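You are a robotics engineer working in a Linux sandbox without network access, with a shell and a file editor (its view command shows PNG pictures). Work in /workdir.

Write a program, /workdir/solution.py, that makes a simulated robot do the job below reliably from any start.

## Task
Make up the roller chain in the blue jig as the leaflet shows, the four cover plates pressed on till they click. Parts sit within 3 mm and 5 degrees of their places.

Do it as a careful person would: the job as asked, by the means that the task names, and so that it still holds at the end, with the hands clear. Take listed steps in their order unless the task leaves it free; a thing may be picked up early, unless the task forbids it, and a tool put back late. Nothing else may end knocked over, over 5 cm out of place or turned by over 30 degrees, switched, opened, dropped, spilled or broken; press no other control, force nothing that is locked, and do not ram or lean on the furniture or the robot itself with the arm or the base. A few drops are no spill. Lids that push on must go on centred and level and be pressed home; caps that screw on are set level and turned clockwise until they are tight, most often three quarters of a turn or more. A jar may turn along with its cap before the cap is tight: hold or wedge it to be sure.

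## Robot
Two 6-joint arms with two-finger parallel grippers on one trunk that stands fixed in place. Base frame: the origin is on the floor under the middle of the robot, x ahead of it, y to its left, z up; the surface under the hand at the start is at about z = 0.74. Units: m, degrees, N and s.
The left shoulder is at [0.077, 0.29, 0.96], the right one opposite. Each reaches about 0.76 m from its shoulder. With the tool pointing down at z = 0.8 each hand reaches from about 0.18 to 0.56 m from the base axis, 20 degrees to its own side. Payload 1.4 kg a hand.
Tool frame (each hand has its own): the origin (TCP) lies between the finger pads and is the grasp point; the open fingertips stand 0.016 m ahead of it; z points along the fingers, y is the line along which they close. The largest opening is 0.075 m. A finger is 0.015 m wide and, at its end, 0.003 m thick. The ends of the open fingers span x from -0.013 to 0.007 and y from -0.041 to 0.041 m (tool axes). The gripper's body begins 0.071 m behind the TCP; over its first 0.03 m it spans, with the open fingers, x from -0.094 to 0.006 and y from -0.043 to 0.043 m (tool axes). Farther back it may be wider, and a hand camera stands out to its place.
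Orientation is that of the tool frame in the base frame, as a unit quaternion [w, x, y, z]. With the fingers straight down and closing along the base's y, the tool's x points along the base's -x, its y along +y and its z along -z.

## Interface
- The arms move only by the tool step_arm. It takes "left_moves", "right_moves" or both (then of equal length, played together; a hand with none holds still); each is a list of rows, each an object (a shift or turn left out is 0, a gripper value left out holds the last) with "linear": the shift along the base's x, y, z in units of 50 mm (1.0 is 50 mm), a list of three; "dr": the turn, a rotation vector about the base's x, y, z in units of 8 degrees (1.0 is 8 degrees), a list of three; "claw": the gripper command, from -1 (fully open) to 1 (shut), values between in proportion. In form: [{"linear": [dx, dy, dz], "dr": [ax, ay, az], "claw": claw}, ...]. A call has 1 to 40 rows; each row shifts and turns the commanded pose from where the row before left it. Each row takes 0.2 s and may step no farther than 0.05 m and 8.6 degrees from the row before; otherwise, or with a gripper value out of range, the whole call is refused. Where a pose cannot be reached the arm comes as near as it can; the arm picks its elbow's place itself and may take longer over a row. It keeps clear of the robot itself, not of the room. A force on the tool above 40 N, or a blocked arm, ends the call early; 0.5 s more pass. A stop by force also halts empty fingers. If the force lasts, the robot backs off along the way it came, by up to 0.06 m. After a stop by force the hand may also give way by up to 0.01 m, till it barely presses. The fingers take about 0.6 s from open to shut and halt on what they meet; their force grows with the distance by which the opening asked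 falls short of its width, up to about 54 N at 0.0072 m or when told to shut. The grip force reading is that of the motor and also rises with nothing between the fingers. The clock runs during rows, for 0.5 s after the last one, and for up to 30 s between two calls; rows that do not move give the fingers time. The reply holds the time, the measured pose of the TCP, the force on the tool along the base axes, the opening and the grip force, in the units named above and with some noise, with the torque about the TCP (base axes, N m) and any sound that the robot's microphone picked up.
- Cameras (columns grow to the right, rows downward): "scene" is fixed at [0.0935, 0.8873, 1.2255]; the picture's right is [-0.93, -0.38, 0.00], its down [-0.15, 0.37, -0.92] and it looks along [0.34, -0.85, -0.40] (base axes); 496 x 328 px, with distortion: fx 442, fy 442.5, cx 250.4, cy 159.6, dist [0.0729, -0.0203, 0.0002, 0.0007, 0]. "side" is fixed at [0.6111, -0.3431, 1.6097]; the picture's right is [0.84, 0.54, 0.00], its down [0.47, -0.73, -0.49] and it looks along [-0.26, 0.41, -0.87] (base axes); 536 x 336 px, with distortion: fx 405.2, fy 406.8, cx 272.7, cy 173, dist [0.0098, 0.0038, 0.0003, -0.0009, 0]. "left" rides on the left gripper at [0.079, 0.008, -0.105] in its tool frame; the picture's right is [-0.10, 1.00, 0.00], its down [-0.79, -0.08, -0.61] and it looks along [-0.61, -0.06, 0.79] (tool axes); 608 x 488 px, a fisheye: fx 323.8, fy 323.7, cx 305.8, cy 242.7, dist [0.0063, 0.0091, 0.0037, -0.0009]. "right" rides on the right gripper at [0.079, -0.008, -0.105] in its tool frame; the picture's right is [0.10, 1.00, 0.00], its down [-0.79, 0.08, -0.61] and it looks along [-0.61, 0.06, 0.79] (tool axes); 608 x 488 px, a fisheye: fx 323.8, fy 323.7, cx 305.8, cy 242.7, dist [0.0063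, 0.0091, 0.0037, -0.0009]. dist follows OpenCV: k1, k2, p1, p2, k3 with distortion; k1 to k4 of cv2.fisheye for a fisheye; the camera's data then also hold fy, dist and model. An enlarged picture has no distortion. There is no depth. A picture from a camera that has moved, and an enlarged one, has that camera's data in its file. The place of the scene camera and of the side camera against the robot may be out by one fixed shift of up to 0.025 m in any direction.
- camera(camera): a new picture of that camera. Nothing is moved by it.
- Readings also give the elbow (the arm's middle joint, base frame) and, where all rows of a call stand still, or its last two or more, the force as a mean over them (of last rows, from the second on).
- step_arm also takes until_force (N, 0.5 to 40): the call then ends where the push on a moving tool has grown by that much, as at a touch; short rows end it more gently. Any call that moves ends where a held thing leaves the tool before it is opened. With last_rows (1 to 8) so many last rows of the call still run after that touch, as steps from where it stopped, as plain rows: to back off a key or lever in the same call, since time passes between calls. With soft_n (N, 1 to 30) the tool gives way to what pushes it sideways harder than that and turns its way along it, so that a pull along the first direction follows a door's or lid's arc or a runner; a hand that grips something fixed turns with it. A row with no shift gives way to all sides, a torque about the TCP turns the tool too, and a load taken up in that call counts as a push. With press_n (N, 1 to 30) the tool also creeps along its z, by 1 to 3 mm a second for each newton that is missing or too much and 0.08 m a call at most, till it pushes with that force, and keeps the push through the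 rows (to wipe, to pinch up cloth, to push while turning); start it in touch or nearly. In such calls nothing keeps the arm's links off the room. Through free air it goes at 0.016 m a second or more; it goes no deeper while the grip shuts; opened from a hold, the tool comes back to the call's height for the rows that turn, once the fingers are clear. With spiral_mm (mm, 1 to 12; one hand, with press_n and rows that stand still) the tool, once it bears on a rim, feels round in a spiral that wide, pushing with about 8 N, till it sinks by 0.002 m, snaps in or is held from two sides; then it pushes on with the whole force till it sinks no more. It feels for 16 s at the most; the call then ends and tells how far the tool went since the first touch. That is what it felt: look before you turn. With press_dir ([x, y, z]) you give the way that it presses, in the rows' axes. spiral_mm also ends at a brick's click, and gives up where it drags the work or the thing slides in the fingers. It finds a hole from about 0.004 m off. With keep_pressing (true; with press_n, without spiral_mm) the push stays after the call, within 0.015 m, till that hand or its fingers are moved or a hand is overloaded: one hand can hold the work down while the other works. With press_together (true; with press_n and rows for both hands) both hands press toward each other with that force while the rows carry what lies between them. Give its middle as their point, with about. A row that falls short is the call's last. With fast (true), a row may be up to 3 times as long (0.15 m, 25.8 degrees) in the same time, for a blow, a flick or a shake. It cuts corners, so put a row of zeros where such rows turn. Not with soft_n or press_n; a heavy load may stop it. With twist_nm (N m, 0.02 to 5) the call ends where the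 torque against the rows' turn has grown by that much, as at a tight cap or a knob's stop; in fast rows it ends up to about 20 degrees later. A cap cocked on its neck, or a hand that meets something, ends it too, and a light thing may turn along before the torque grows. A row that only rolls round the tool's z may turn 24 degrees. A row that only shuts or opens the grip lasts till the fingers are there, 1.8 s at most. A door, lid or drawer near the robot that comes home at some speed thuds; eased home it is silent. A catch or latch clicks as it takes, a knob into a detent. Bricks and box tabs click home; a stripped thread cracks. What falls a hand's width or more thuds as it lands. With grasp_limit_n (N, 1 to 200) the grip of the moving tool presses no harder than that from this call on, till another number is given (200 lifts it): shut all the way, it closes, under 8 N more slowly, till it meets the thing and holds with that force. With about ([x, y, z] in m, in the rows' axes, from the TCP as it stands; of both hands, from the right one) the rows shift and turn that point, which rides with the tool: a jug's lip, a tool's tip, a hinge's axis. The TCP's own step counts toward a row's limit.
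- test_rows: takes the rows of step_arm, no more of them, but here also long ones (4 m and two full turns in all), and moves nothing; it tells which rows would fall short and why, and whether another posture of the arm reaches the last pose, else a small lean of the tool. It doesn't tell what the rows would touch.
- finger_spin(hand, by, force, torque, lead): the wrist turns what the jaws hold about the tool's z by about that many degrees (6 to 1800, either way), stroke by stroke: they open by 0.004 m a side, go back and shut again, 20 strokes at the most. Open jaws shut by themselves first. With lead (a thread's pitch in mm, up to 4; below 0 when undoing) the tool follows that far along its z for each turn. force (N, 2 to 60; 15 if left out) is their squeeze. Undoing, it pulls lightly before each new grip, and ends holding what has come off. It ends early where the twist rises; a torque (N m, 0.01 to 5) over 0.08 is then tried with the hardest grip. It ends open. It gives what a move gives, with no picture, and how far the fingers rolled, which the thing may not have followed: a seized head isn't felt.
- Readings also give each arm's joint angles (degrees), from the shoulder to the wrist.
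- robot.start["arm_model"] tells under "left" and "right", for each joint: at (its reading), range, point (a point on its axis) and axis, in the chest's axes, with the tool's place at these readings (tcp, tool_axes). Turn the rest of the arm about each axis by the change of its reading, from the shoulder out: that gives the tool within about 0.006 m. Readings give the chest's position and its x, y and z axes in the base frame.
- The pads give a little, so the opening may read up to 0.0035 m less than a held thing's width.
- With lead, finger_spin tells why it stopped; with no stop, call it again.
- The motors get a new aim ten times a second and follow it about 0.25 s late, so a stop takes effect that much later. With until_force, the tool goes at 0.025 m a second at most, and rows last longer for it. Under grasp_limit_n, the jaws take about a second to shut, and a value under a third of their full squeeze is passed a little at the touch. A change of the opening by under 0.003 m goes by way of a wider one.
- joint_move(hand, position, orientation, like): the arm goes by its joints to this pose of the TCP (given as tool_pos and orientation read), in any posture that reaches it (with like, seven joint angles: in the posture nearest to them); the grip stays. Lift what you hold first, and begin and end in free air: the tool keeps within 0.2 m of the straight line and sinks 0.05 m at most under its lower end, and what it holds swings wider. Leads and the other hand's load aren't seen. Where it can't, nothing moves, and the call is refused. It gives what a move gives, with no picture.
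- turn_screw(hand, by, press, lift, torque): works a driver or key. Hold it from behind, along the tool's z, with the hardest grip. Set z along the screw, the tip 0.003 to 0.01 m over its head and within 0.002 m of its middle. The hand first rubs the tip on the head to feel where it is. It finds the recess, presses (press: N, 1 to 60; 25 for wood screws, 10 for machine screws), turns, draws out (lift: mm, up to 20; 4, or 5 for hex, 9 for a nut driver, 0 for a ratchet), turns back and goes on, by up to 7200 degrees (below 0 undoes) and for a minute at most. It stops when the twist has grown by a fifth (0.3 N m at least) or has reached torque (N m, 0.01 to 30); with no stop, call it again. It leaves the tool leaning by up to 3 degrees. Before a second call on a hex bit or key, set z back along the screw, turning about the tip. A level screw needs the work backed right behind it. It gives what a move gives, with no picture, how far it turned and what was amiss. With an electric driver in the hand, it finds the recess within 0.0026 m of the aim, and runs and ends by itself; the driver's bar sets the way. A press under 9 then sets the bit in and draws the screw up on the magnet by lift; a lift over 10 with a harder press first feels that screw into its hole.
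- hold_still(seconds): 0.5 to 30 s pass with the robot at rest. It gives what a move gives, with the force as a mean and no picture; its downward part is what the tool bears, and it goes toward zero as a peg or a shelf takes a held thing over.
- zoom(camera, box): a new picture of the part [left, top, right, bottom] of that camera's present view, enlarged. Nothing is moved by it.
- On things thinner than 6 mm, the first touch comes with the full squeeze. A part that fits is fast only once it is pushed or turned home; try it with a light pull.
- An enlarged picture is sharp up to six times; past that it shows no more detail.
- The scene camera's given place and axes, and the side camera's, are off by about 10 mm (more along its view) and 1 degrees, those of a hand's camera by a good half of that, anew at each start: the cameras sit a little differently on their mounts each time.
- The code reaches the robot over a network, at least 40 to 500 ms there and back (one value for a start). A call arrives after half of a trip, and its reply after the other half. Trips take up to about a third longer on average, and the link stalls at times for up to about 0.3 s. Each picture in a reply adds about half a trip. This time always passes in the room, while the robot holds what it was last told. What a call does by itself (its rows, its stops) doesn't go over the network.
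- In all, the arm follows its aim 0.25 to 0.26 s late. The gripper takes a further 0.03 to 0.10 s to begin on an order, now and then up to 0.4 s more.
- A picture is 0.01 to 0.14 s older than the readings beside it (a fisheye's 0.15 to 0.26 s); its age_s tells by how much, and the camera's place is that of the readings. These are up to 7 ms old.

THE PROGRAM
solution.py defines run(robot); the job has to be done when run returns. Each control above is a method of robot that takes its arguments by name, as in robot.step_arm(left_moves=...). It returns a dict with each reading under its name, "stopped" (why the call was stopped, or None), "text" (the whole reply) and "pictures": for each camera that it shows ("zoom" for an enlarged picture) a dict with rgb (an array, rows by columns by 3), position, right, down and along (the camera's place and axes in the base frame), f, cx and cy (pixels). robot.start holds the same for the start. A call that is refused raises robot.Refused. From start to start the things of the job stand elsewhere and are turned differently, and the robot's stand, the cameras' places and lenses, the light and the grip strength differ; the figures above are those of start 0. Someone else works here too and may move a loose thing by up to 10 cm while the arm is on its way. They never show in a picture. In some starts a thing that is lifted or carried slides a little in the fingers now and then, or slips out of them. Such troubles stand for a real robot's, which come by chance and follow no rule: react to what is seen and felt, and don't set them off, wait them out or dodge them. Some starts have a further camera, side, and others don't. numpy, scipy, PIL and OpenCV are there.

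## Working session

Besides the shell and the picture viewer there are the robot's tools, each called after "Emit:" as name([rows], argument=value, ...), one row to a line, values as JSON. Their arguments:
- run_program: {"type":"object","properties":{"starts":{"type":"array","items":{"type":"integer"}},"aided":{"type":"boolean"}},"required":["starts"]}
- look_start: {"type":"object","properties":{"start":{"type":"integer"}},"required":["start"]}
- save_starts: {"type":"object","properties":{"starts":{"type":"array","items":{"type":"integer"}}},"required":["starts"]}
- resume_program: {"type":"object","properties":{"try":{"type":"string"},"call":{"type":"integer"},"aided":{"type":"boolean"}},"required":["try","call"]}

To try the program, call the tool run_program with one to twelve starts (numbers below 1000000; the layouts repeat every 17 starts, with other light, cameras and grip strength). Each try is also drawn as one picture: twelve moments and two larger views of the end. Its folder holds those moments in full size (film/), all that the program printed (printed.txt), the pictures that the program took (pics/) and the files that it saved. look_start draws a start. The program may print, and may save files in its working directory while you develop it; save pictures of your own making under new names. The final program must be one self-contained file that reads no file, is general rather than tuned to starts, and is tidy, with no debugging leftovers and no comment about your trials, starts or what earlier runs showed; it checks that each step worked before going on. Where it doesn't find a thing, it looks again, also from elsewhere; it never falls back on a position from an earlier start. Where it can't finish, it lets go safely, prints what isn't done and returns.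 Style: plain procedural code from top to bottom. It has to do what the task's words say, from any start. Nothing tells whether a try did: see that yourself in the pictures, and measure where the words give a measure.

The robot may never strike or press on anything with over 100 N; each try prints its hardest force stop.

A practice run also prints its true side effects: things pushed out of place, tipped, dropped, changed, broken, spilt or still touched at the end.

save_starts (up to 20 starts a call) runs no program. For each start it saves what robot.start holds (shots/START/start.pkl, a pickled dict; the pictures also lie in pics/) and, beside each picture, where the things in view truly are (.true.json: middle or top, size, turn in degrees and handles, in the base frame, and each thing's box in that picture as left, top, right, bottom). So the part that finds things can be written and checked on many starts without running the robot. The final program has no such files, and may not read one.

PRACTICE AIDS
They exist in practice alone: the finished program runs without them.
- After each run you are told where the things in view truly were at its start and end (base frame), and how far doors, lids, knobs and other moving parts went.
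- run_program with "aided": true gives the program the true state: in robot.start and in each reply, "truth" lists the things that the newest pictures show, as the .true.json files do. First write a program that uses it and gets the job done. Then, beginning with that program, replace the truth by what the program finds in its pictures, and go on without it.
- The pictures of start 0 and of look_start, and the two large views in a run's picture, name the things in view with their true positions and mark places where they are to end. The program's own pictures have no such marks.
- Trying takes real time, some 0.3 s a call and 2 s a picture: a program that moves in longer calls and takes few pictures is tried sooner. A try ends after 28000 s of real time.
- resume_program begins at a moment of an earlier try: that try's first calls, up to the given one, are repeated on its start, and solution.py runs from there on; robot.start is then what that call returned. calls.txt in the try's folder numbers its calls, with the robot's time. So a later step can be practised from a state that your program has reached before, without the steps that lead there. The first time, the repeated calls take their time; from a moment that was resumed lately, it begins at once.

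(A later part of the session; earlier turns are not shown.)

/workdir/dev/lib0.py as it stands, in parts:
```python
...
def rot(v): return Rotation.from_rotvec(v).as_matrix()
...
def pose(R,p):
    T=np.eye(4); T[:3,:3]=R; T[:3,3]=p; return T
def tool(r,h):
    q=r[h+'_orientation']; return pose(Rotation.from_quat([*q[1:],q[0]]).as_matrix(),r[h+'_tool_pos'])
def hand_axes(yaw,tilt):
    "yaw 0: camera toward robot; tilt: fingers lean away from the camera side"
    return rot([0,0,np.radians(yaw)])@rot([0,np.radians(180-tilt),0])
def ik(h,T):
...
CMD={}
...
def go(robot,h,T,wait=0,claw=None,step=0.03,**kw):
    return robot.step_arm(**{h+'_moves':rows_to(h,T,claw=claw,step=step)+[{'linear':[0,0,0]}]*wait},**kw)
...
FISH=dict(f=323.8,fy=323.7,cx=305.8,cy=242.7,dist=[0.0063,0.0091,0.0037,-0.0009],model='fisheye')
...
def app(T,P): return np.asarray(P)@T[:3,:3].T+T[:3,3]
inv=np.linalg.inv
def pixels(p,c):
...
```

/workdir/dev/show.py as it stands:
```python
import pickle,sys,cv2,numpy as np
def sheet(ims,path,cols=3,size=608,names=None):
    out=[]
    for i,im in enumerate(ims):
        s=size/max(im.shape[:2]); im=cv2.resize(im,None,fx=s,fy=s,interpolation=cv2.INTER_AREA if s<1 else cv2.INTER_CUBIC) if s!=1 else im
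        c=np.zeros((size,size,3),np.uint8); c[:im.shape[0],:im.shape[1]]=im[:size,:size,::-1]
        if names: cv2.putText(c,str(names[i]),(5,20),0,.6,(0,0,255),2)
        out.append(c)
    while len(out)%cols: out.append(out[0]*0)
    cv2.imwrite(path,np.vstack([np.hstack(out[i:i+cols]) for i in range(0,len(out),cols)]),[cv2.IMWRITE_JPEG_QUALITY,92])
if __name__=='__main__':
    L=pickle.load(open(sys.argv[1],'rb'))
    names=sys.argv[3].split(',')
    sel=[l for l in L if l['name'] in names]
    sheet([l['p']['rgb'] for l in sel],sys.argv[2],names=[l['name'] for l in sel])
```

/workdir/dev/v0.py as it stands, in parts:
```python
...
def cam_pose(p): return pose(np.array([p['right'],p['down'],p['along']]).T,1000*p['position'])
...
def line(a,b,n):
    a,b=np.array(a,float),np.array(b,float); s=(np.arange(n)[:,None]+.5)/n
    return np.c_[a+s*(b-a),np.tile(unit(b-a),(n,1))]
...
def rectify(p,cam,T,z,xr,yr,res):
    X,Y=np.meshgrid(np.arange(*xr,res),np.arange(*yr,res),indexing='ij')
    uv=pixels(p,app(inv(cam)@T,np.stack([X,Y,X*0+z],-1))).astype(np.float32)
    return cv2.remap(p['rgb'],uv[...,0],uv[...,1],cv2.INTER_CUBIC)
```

View /workdir/dev/a.jpg

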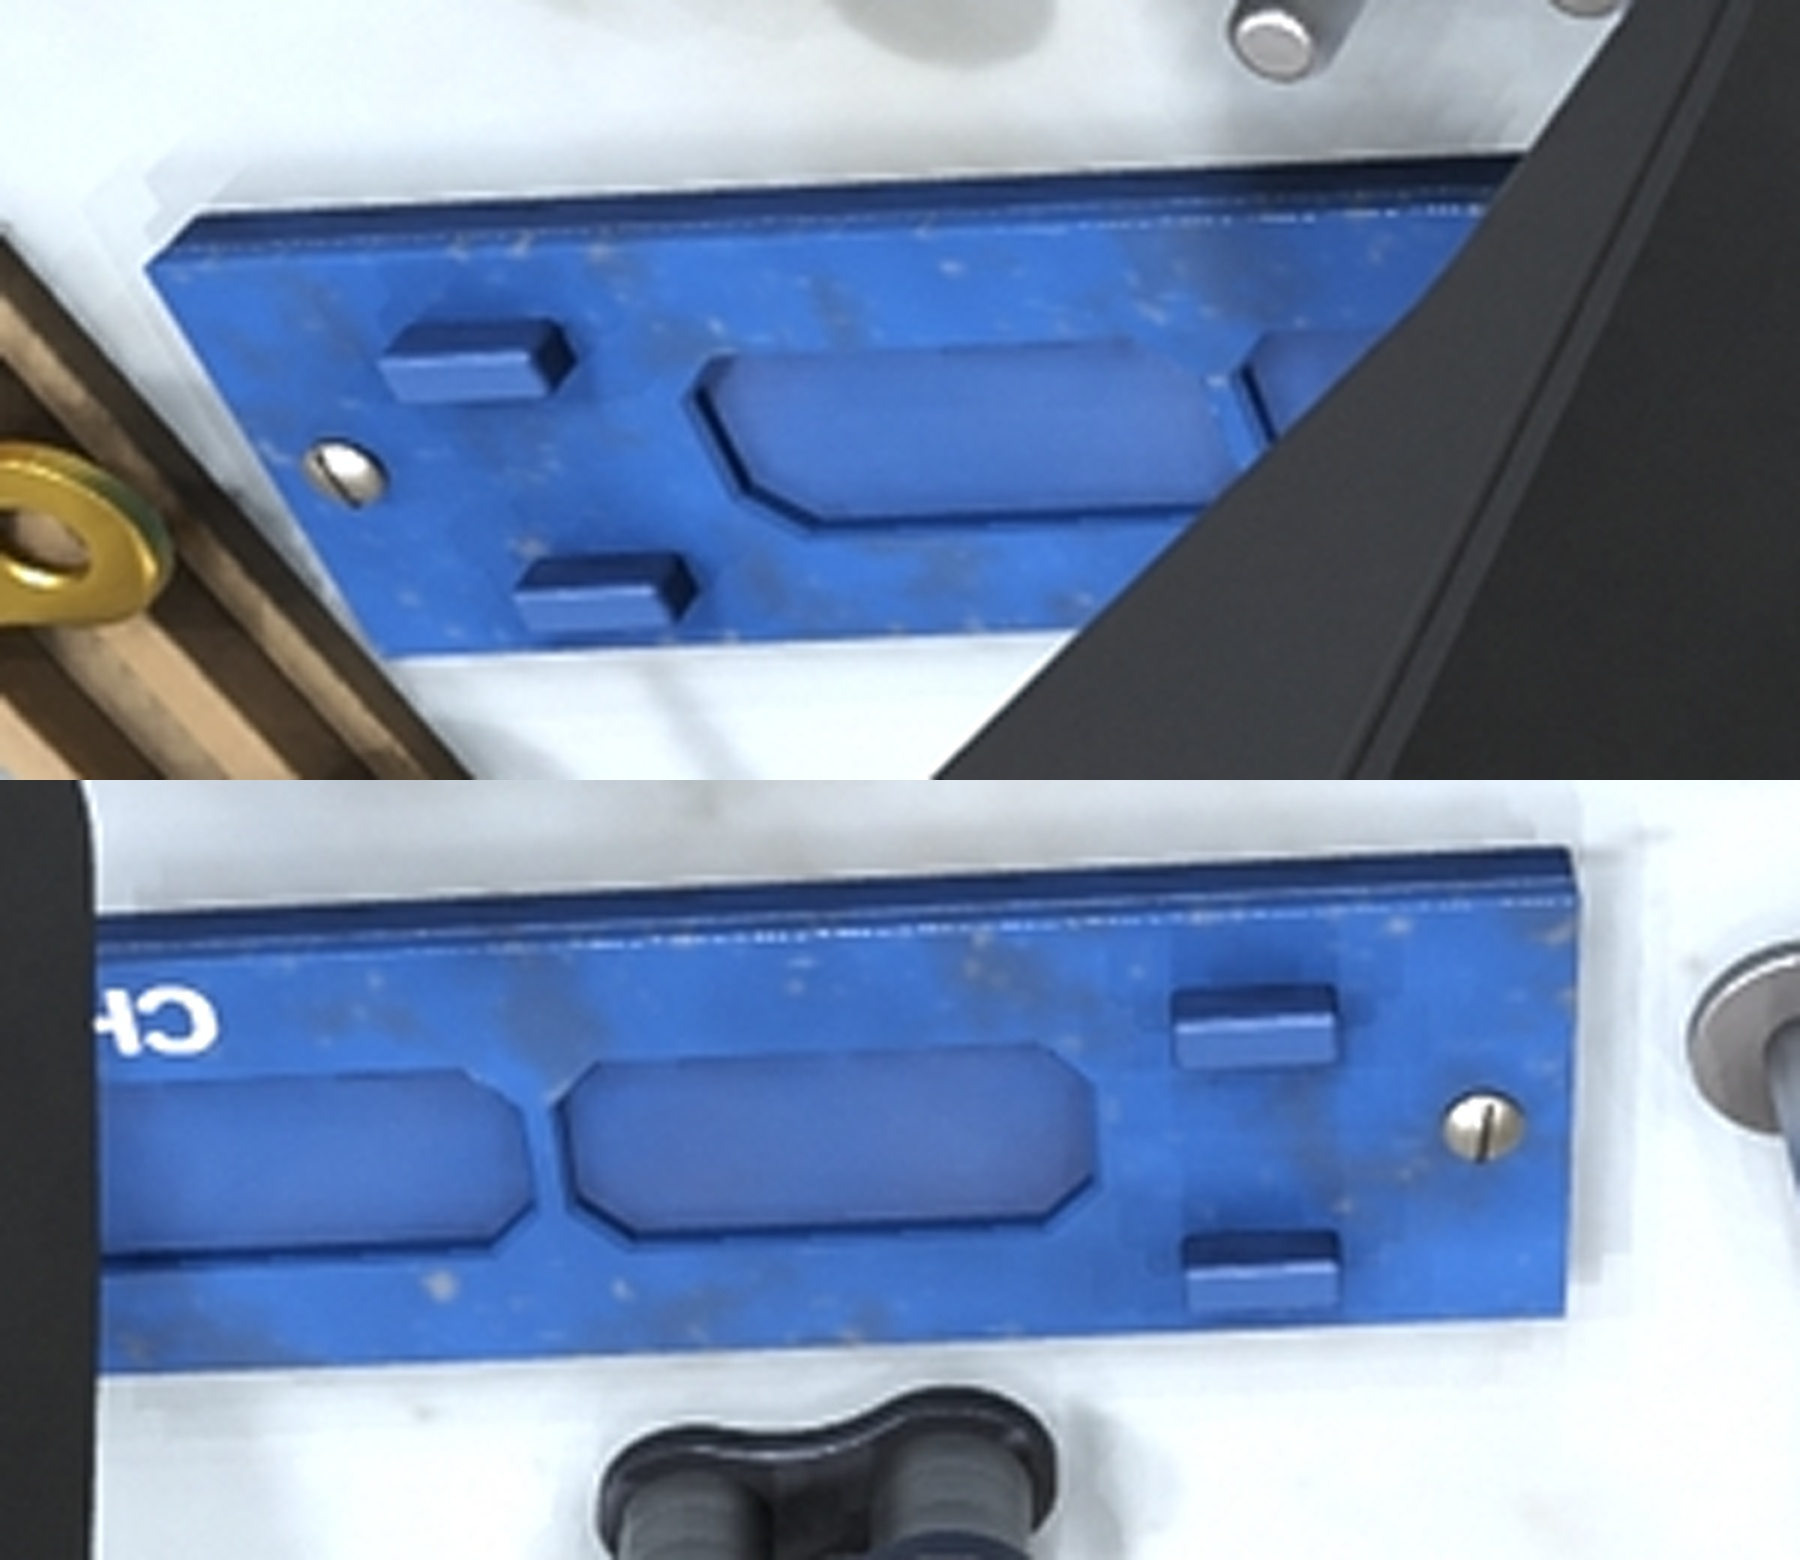

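```bash
cd /workdir; cat >> dev/v0.py <<'E'
import json
def load(f):
    p=json.load(open(f+'.json')); p={k:np.array(v) if isinstance(v,list) else v for k,v in p.items()}; p['rgb']=cv2.imread(f+'.png')[:,:,::-1].copy(); return p
def grid(im,xr,yr,res,step=5):
    im=im.copy()
    for y in range(int(np.ceil(yr[0]/step))*step,int(yr[1]),step):
        c=int(round((y-yr[0])/res)); cv2.line(im,(c,0),(c,8 if y%10 else 16),(255,0,0),1)
        if y%10==0: cv2.putText(im,str(y),(c-10,30),0,.4,(255,0,0),1)
    for x in range(int(np.ceil(xr[0]/step))*step,int(xr[1]),step):
        c=int(round((x-xr[0])/res)); cv2.line(im,(0,c),(12,c),(255,0,0),1); cv2.putText(im,str(x),(14,c+4),0,.4,(255,0,0),1)
    return im
E
cat > dev/t.py <<'E'
from v0 import *
from scipy.optimize import least_squares
p=load('../runs/003_start2/pics/007_zoom'); cam=cam_pose(p)
uv=(np.array([[147,268],[388,660],[1578+1800,893-780],[1565+1800,1315-780]])+.5)/6-.5+[0,220]
def f(x):
    T=pose(rot(x[3:6]),x[:3]); w=x[6]; return (pixels(p,app(inv(cam)@T,[[-w,-180,0],[w,-180,0],[-w,180,0],[w,180,0]]))-uv).ravel()
s=least_squares(f,[535,60,748,0,0,0,30]); print(s.x,s.fun,np.degrees(s.x[3:6]))
T=pose(rot(s.x[3:6]),s.x[:3])
ims=[grid(rectify(p,cam,T,0,(-40,40),yr,.1),(-40,40),yr,.1) for yr in ((-190,0),(0,190))]
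cv2.imwrite('a.jpg',np.vstack(ims)[:,:,::-1])
E
cd dev; python3 t.py
```

```text
[545.79  48.69 756.45   0.    -0.04  -0.03  30.44] [-0. -0.  0.  0. -0.  0.  0. -0.] [ 0.27 -2.48 -1.46]
```

View /workdir/dev/a.jpg

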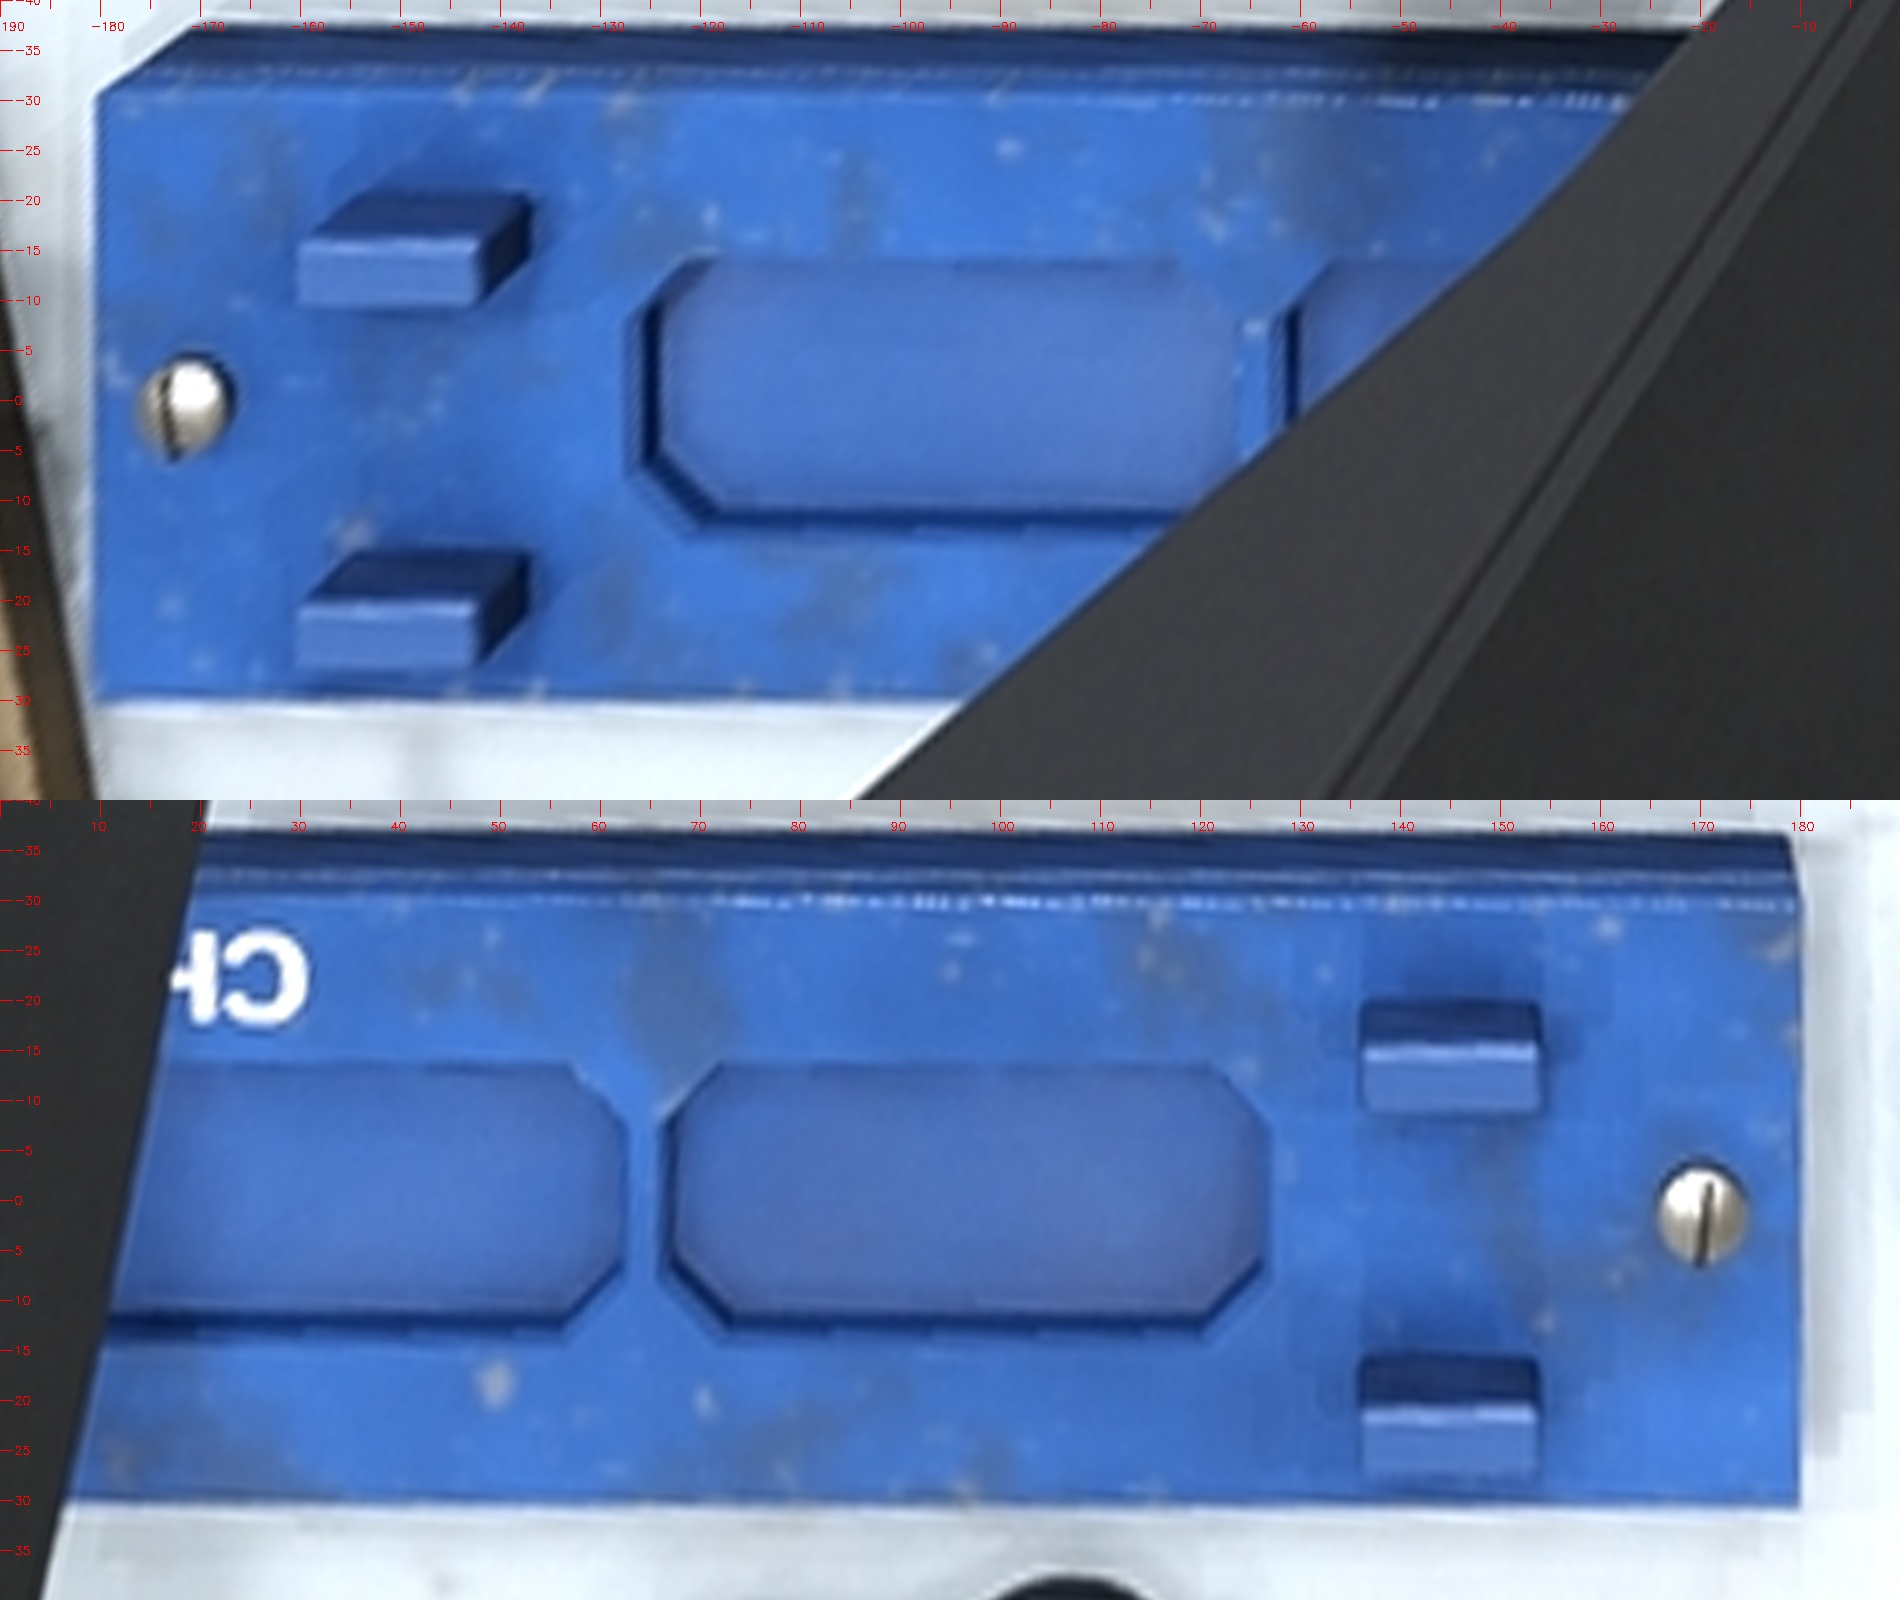

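```bash
cd /workdir; cat > dev/e4.py <<'E'
JIGS=[(485,60),(535,60),(535,60),(535,60),(485,10),(535,60),(585,60),(535,-90),(585,10),(485,10),(535,60),(485,60),(535,-40),(535,10),(485,-40),(485,10),(485,10)]
def run(robot):
    S=robot.start; LOG=[]
    MOUNT={h:inv(tool(S,h))@cam_pose(S['pictures'][h]) for h in ('left','right')}
    for h in ('left','right'): CMD[h]=tool(S,h)
    rest=[t for t in S['truth'] if t['name']=='cover plate'][0]['centre']
    key={(0.427,-0.179):2,(0.373,-0.175):0,(0.427,-0.215):6,(0.38,-0.316):14}
    jx,jy=np.array(JIGS[[v for k,v in key.items() if any(t['centre'][:2]==list(k) for t in S['truth'])][0]])/1000
    def keep(name,h,r,p): LOG.append(dict(name=name,h=h,r={k:v for k,v in r.items() if k!='pictures'},p=p,jig=(jx,jy)))
    def zoom(h,r,P,half,name,cam=None):
        if cam: uv=pixels(S['pictures'][cam],app(inv(cam_pose(S['pictures'][cam])),P))
        else: uv=pixels(FISH,app(inv(tool(r,h)@MOUNT[h]),P))
        try: z=robot.zoom(camera=cam or h,box=[float(v) for v in (uv[0]-half,uv[1]-half,uv[0]+half,uv[1]+half)])
        except robot.Refused as e: print(name,e); return
        keep(name,h,r,z['pictures']['zoom'])
    def full(h,r,name): keep(name,h,r,robot.camera(camera=h)['pictures'][h])
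    for h in ('left','right'): keep('start',h,S,S['pictures'][h])
    go(robot,'right',pose(hand_axes(0,0),[0.3,-0.35,0.93]))
    for h,s in (('left',1),('right',-1)):
        go(robot,h,pose(hand_axes(0,0),[0.35,0.25*s,0.93]))
        for dx,dy,z,yaw,tilt in [(-.12,.1,.93,0,0),(-.04,.1,.9,-10,25),(-.04,0,.88,-25,35),(-.02,.03,.84,0,35),(-.02,.1,.84,0,25),(-.02,.1,.86,0,25),(-.02,.1,.84,0,25),(-.02,.1,.84,0,40),(-.04,.1,.85,-40,25),(-.08,.12,.86,30,20),(-.1,.15,.86,-70,10),(-.1,.2,.9,0,0),(-.05,-.04,.85,-15,45)]:
            T=pose(hand_axes(yaw*s,tilt),[jx+dx,jy+dy*s,z])
            while ik(h,T)[1]>0.50: T[:2,3]+=0.02*(np.array([0.06,0.3*s])-T[:2,3])
            r=go(robot,h,T,wait=3); full(h,r,'pose')
            if z<.86: zoom(h,r,T[:3,3]+[0,0,-0.04],150,'posez')
        r=go(robot,h,pose(hand_axes(0,0),[0.35,0.25*s,0.9]),wait=2)
        for c in (-1,0,1):
            r=go(robot,h,CMD[h],claw=c,wait=4); zoom(h,r,CMD[h][:3,3]-[0,0,.01],120,'fingers%g'%c)
        go(robot,h,pose(hand_axes(0,0),[0.3,0.35*s,0.93]),claw=-1)
    r=go(robot,'left',pose(hand_axes(-25,0),[0.4,0.3,0.87]),wait=2)
    zoom('left',r,[0.41,0.3,0.89],40,'gripper',cam='scene')
    r=go(robot,'left',pose(hand_axes(-70,0),[0.4,0.3,0.87]),wait=2,claw=0.6)
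    zoom('left',r,[0.41,0.3,0.89],40,'gripper',cam='scene')
    pickle.dump(LOG,open('log.pkl','wb'))
E
cat dev/lib0.py dev/e4.py > solution.py
```

```text
(no output)
```

Emit:
run_program(starts=[2,17,6,14], aided=true)

```text
start 2: the program ran to its end; ended at 103 s after 87 calls; force stops 0; side effects: none; picture: runs/007_start2/film.png
truly, at the start (base frame, m): pin link middle [0.461, 0.048, 0.76], turned 100.0 degrees; pin link middle [0.384, 0.357, 0.76], turned 55.0 degrees; pin link middle [0.628, 0.318, 0.76], turned 173.0 degrees; pin link middle [0.526, 0.279, 0.76], turned -65.0 degrees; roller link middle [0.534, 0.367, 0.754], turned -90.0 degrees; roller link middle [0.596, 0.149, 0.754], turned -81.0 degrees; roller link middle [0.431, -0.029, 0.754], turned 17.0 degrees; roller link middle [0.449, 0.265, 0.754], turned 104.0 degrees; roller link middle [0.597, -0.031, 0.754], turned 159.0 degrees; cover plate middle [0.427, -0.179, 0.757], turned -77.0 degrees; cover plate middle [0.484, -0.168, 0.757], turned -82.0 degrees; cover plate middle [0.541, -0.157, 0.757], turned -78.0 degrees; cover plate middle [0.598, -0.147, 0.757], turned -76.0 degrees; cover plate rest middle [0.512, -0.163, 0.747], turned 11.0 degrees; small thread die middle [0.44, 0.46, 0.745], turned -102.0 degrees; largest thread die middle [0.535, 0.455, 0.749], turned -80.0 degrees
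truly, at the end (base frame, m): pin link middle [0.461, 0.048, 0.76], turned 100.0 degrees; pin link middle [0.384, 0.357, 0.76], turned 55.0 degrees; pin link middle [0.628, 0.318, 0.76], turned 173.0 degrees; pin link middle [0.526, 0.279, 0.76], turned -65.0 degrees; roller link middle [0.534, 0.367, 0.754], turned -90.0 degrees; roller link middle [0.596, 0.149, 0.754], turned -81.0 degrees; roller link middle [0.431, -0.029, 0.754], turned 17.0 degrees; roller link middle [0.449, 0.265, 0.754], turned 104.0 degrees; roller link middle [0.597, -0.031, 0.754], turned 159.0 degrees; cover plate middle [0.427, -0.179, 0.757], turned -77.0 degrees; cover plate middle [0.484, -0.168, 0.757], turned -82.0 degrees; cover plate middle [0.541, -0.157, 0.757], turned -78.0 degrees; cover plate middle [0.598, -0.147, 0.757], turned -76.0 degrees; small thread die middle [0.44, 0.46, 0.745], turned -102.0 degrees; largest thread die middle [0.535, 0.455, 0.749], turned -80.0 degrees; large thread die middle [0.465, 0.535, 0.747], turned -91.0 degrees
posez -5.736575173743205 is not a number from 0 to 488
posez -5.265750594408814 is not a number from 0 to 488

start 17: the program ran to its end; ended at 97 s after 87 calls; force stops 0; side effects: none; picture: runs/007_start17/film.png
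truly, at the start (base frame, m): pin link middle [0.571, 0.271, 0.76], turned -156.0 degrees; pin link middle [0.356, 0.375, 0.76], turned -24.0 degrees; pin link middle [0.605, 0.411, 0.76], turned -31.0 degrees; pin link middle [0.354, 0.152, 0.76], turned 24.0 degrees; roller link middle [0.37, 0.26, 0.754], turned 175.0 degrees; roller link middle [0.537, 0.171, 0.754], turned 125.0 degrees; roller link middle [0.306, -0.047, 0.754], turned 116.0 degrees; roller link middle [0.363, 0.049, 0.754], turned -6.0 degrees; roller link middle [0.558, 0.083, 0.754], turned -116.0 degrees; cover plate middle [0.373, -0.175, 0.757], turned -77.0 degrees; cover plate middle [0.43, -0.163, 0.757], turned -82.0 degrees; cover plate middle [0.487, -0.152, 0.757], turned -78.0 degrees; cover plate middle [0.544, -0.14, 0.757], turned -76.0 degrees; cover plate rest middle [0.459, -0.157, 0.747], turned 11.0 degrees; leaflet middle [0.679, -0.019, 0.887], turned -91.0 degrees; small thread die middle [0.39, 0.46, 0.745], turned -102.0 degrees
truly, at the end (base frame, m): pin link middle [0.571, 0.271, 0.76], turned -156.0 degrees; pin link middle [0.356, 0.375, 0.76], turned -24.0 degrees; pin link middle [0.605, 0.411, 0.76], turned -31.0 degrees; pin link middle [0.354, 0.152, 0.76], turned 24.0 degrees; roller link middle [0.37, 0.26, 0.754], turned 175.0 degrees; roller link middle [0.537, 0.171, 0.754], turned 125.0 degrees; roller link middle [0.306, -0.047, 0.754], turned 116.0 degrees; roller link middle [0.363, 0.049, 0.754], turned -6.0 degrees; roller link middle [0.558, 0.083, 0.754], turned -116.0 degrees; cover plate middle [0.373, -0.175, 0.757], turned -77.0 degrees; cover plate middle [0.43, -0.163, 0.757], turned -82.0 degrees; cover plate middle [0.487,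 -0.152, 0.757], turned -78.0 degrees; cover plate middle [0.544, -0.14, 0.757], turned -76.0 degrees; small thread die middle [0.39, 0.46, 0.745], turned -102.0 degrees; largest thread die middle [0.485, 0.455, 0.749], turned -80.0 degrees; large thread die middle [0.415, 0.535, 0.747], turned -91.0 degrees
posez -4.828042674022413 is not a number from 0 to 488
posez -2.4523681451246375 is not a number from 0 to 488

start 6: the program ran to its end; ended at 100 s after 87 calls; force stops 0; side effects: none; picture: runs/007_start6/film.png
truly, at the start (base frame, m): pin link middle [0.664, 0.078, 0.76], turned -95.0 degrees; pin link middle [0.463, 0.375, 0.76], turned -70.0 degrees; pin link middle [0.518, 0.115, 0.76], turned -153.0 degrees; pin link middle [0.395, 0.269, 0.76], turned -94.0 degrees; roller link middle [0.545, 0.255, 0.754], turned 171.0 degrees; roller link middle [0.463, 0.212, 0.754], turned -69.0 degrees; roller link middle [0.436, 0.039, 0.754], turned 158.0 degrees; roller link middle [0.687, -0.204, 0.754], turned 177.0 degrees; roller link middle [0.503, -0.074, 0.754], turned 139.0 degrees; cover plate middle [0.427, -0.215, 0.757], turned -83.0 degrees; cover plate middle [0.485, -0.21, 0.757], turned -88.0 degrees; cover plate middle [0.543, -0.205, 0.757], turned -84.0 degrees; cover plate middle [0.6, -0.2, 0.757], turned -82.0 degrees; cover plate rest middle [0.514, -0.207, 0.747], turned 5.0 degrees; small thread die middle [0.49, 0.46, 0.745], turned -102.0 degrees
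truly, at the end (base frame, m): pin link middle [0.664, 0.078, 0.76], turned -95.0 degrees; pin link middle [0.463, 0.375, 0.76], turned -70.0 degrees; pin link middle [0.518, 0.115, 0.76], turned -153.0 degrees; pin link middle [0.395, 0.269, 0.76], turned -94.0 degrees; roller link middle [0.545, 0.255, 0.754], turned 171.0 degrees; roller link middle [0.463, 0.212, 0.754], turned -69.0 degrees; roller link middle [0.436, 0.039, 0.754], turned 158.0 degrees; roller link middle [0.687, -0.204, 0.754], turned 177.0 degrees; roller link middle [0.503, -0.074, 0.754], turned 139.0 degrees; cover plate middle [0.427, -0.215, 0.757], turned -83.0 degrees; cover plate middle [0.485, -0.21, 0.757], turned -88.0 degrees; cover plate middle [0.543, -0.205, 0.757], turned -84.0 degrees; cover plate middle [0.6, -0.2, 0.757], turned -82.0 degrees; small thread die middle [0.49, 0.46, 0.745], turned -102.0 degrees; largest thread die middle [0.585, 0.455, 0.749], turned -80.0 degrees; large thread die middle [0.515, 0.535, 0.747], turned -91.0 degrees
posez -7.743253177533916 is not a number from 0 to 488
posez -2.1104432667875415 is not a number from 0 to 488

start 14: the program ran to its end; ended at 100 s after 87 calls; force stops 0; side effects: none; picture: runs/007_start14/film.png
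truly, at the start (base frame, m): pin link middle [0.41, 0.256, 0.76], turned -104.0 degrees; pin link middle [0.326, 0.192, 0.76], turned -160.0 degrees; pin link middle [0.339, -0.153, 0.76], turned 171.0 degrees; pin link middle [0.542, 0.122, 0.76], turned -85.0 degrees; roller link middle [0.396, -0.06, 0.754], turned -89.0 degrees; roller link middle [0.563, -0.191, 0.754], turned 98.0 degrees; roller link middle [0.559, -0.002, 0.754], turned 175.0 degrees; roller link middle [0.549, -0.087, 0.754], turned -44.0 degrees; roller link middle [0.423, -0.214, 0.754], turned -105.0 degrees; cover plate middle [0.38, -0.316, 0.757], turned -91.0 degrees; cover plate middle [0.438, -0.319, 0.757], turned -96.0 degrees; cover plate middle [0.495, -0.322, 0.757], turned -92.0 degrees; cover plate middle [0.553, -0.325, 0.757], turned -90.0 degrees; small thread die middle [0.39, 0.36, 0.745], turned -102.0 degrees; largest thread die middle [0.485, 0.355, 0.749], turned -80.0 degrees; cover plate rest middle [0.467, -0.321, 0.747], turned -3.0 degrees
truly, at the end (base frame, m): pin link middle [0.41, 0.256, 0.76], turned -104.0 degrees; pin link middle [0.326, 0.192, 0.76], turned -160.0 degrees; pin link middle [0.339, -0.153, 0.76], turned 171.0 degrees; pin link middle [0.542, 0.122, 0.76], turned -85.0 degrees; roller link middle [0.396, -0.06, 0.754], turned -89.0 degrees; roller link middle [0.563, -0.191, 0.754], turned 98.0 degrees; roller link middle [0.559, -0.002, 0.754], turned 175.0 degrees; roller link middle [0.549, -0.087, 0.754], turned -44.0 degrees; roller link middle [0.423, -0.214, 0.754], turned -105.0 degrees; cover plate middle [0.38, -0.316, 0.757], turned -91.0 degrees; cover plate middle [0.438, -0.319, 0.757], turned -96.0 degrees; cover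 plate middle [0.495, -0.322, 0.757], turned -92.0 degrees; cover plate middle [0.553, -0.325, 0.757], turned -90.0 degrees; small thread die middle [0.39, 0.36, 0.745], turned -102.0 degrees; largest thread die middle [0.485, 0.355, 0.749], turned -80.0 degrees; large thread die middle [0.415, 0.435, 0.747], turned -91.0 degrees
posez -7.7424901479083985 is not a number from 0 to 488
```

```bash
cd /workdir; ls runs
```

```text
002_start1
003_start2
004_start2
005_start2
006_start19
006_start2
007_start14
007_start17
007_start2
007_start6
```

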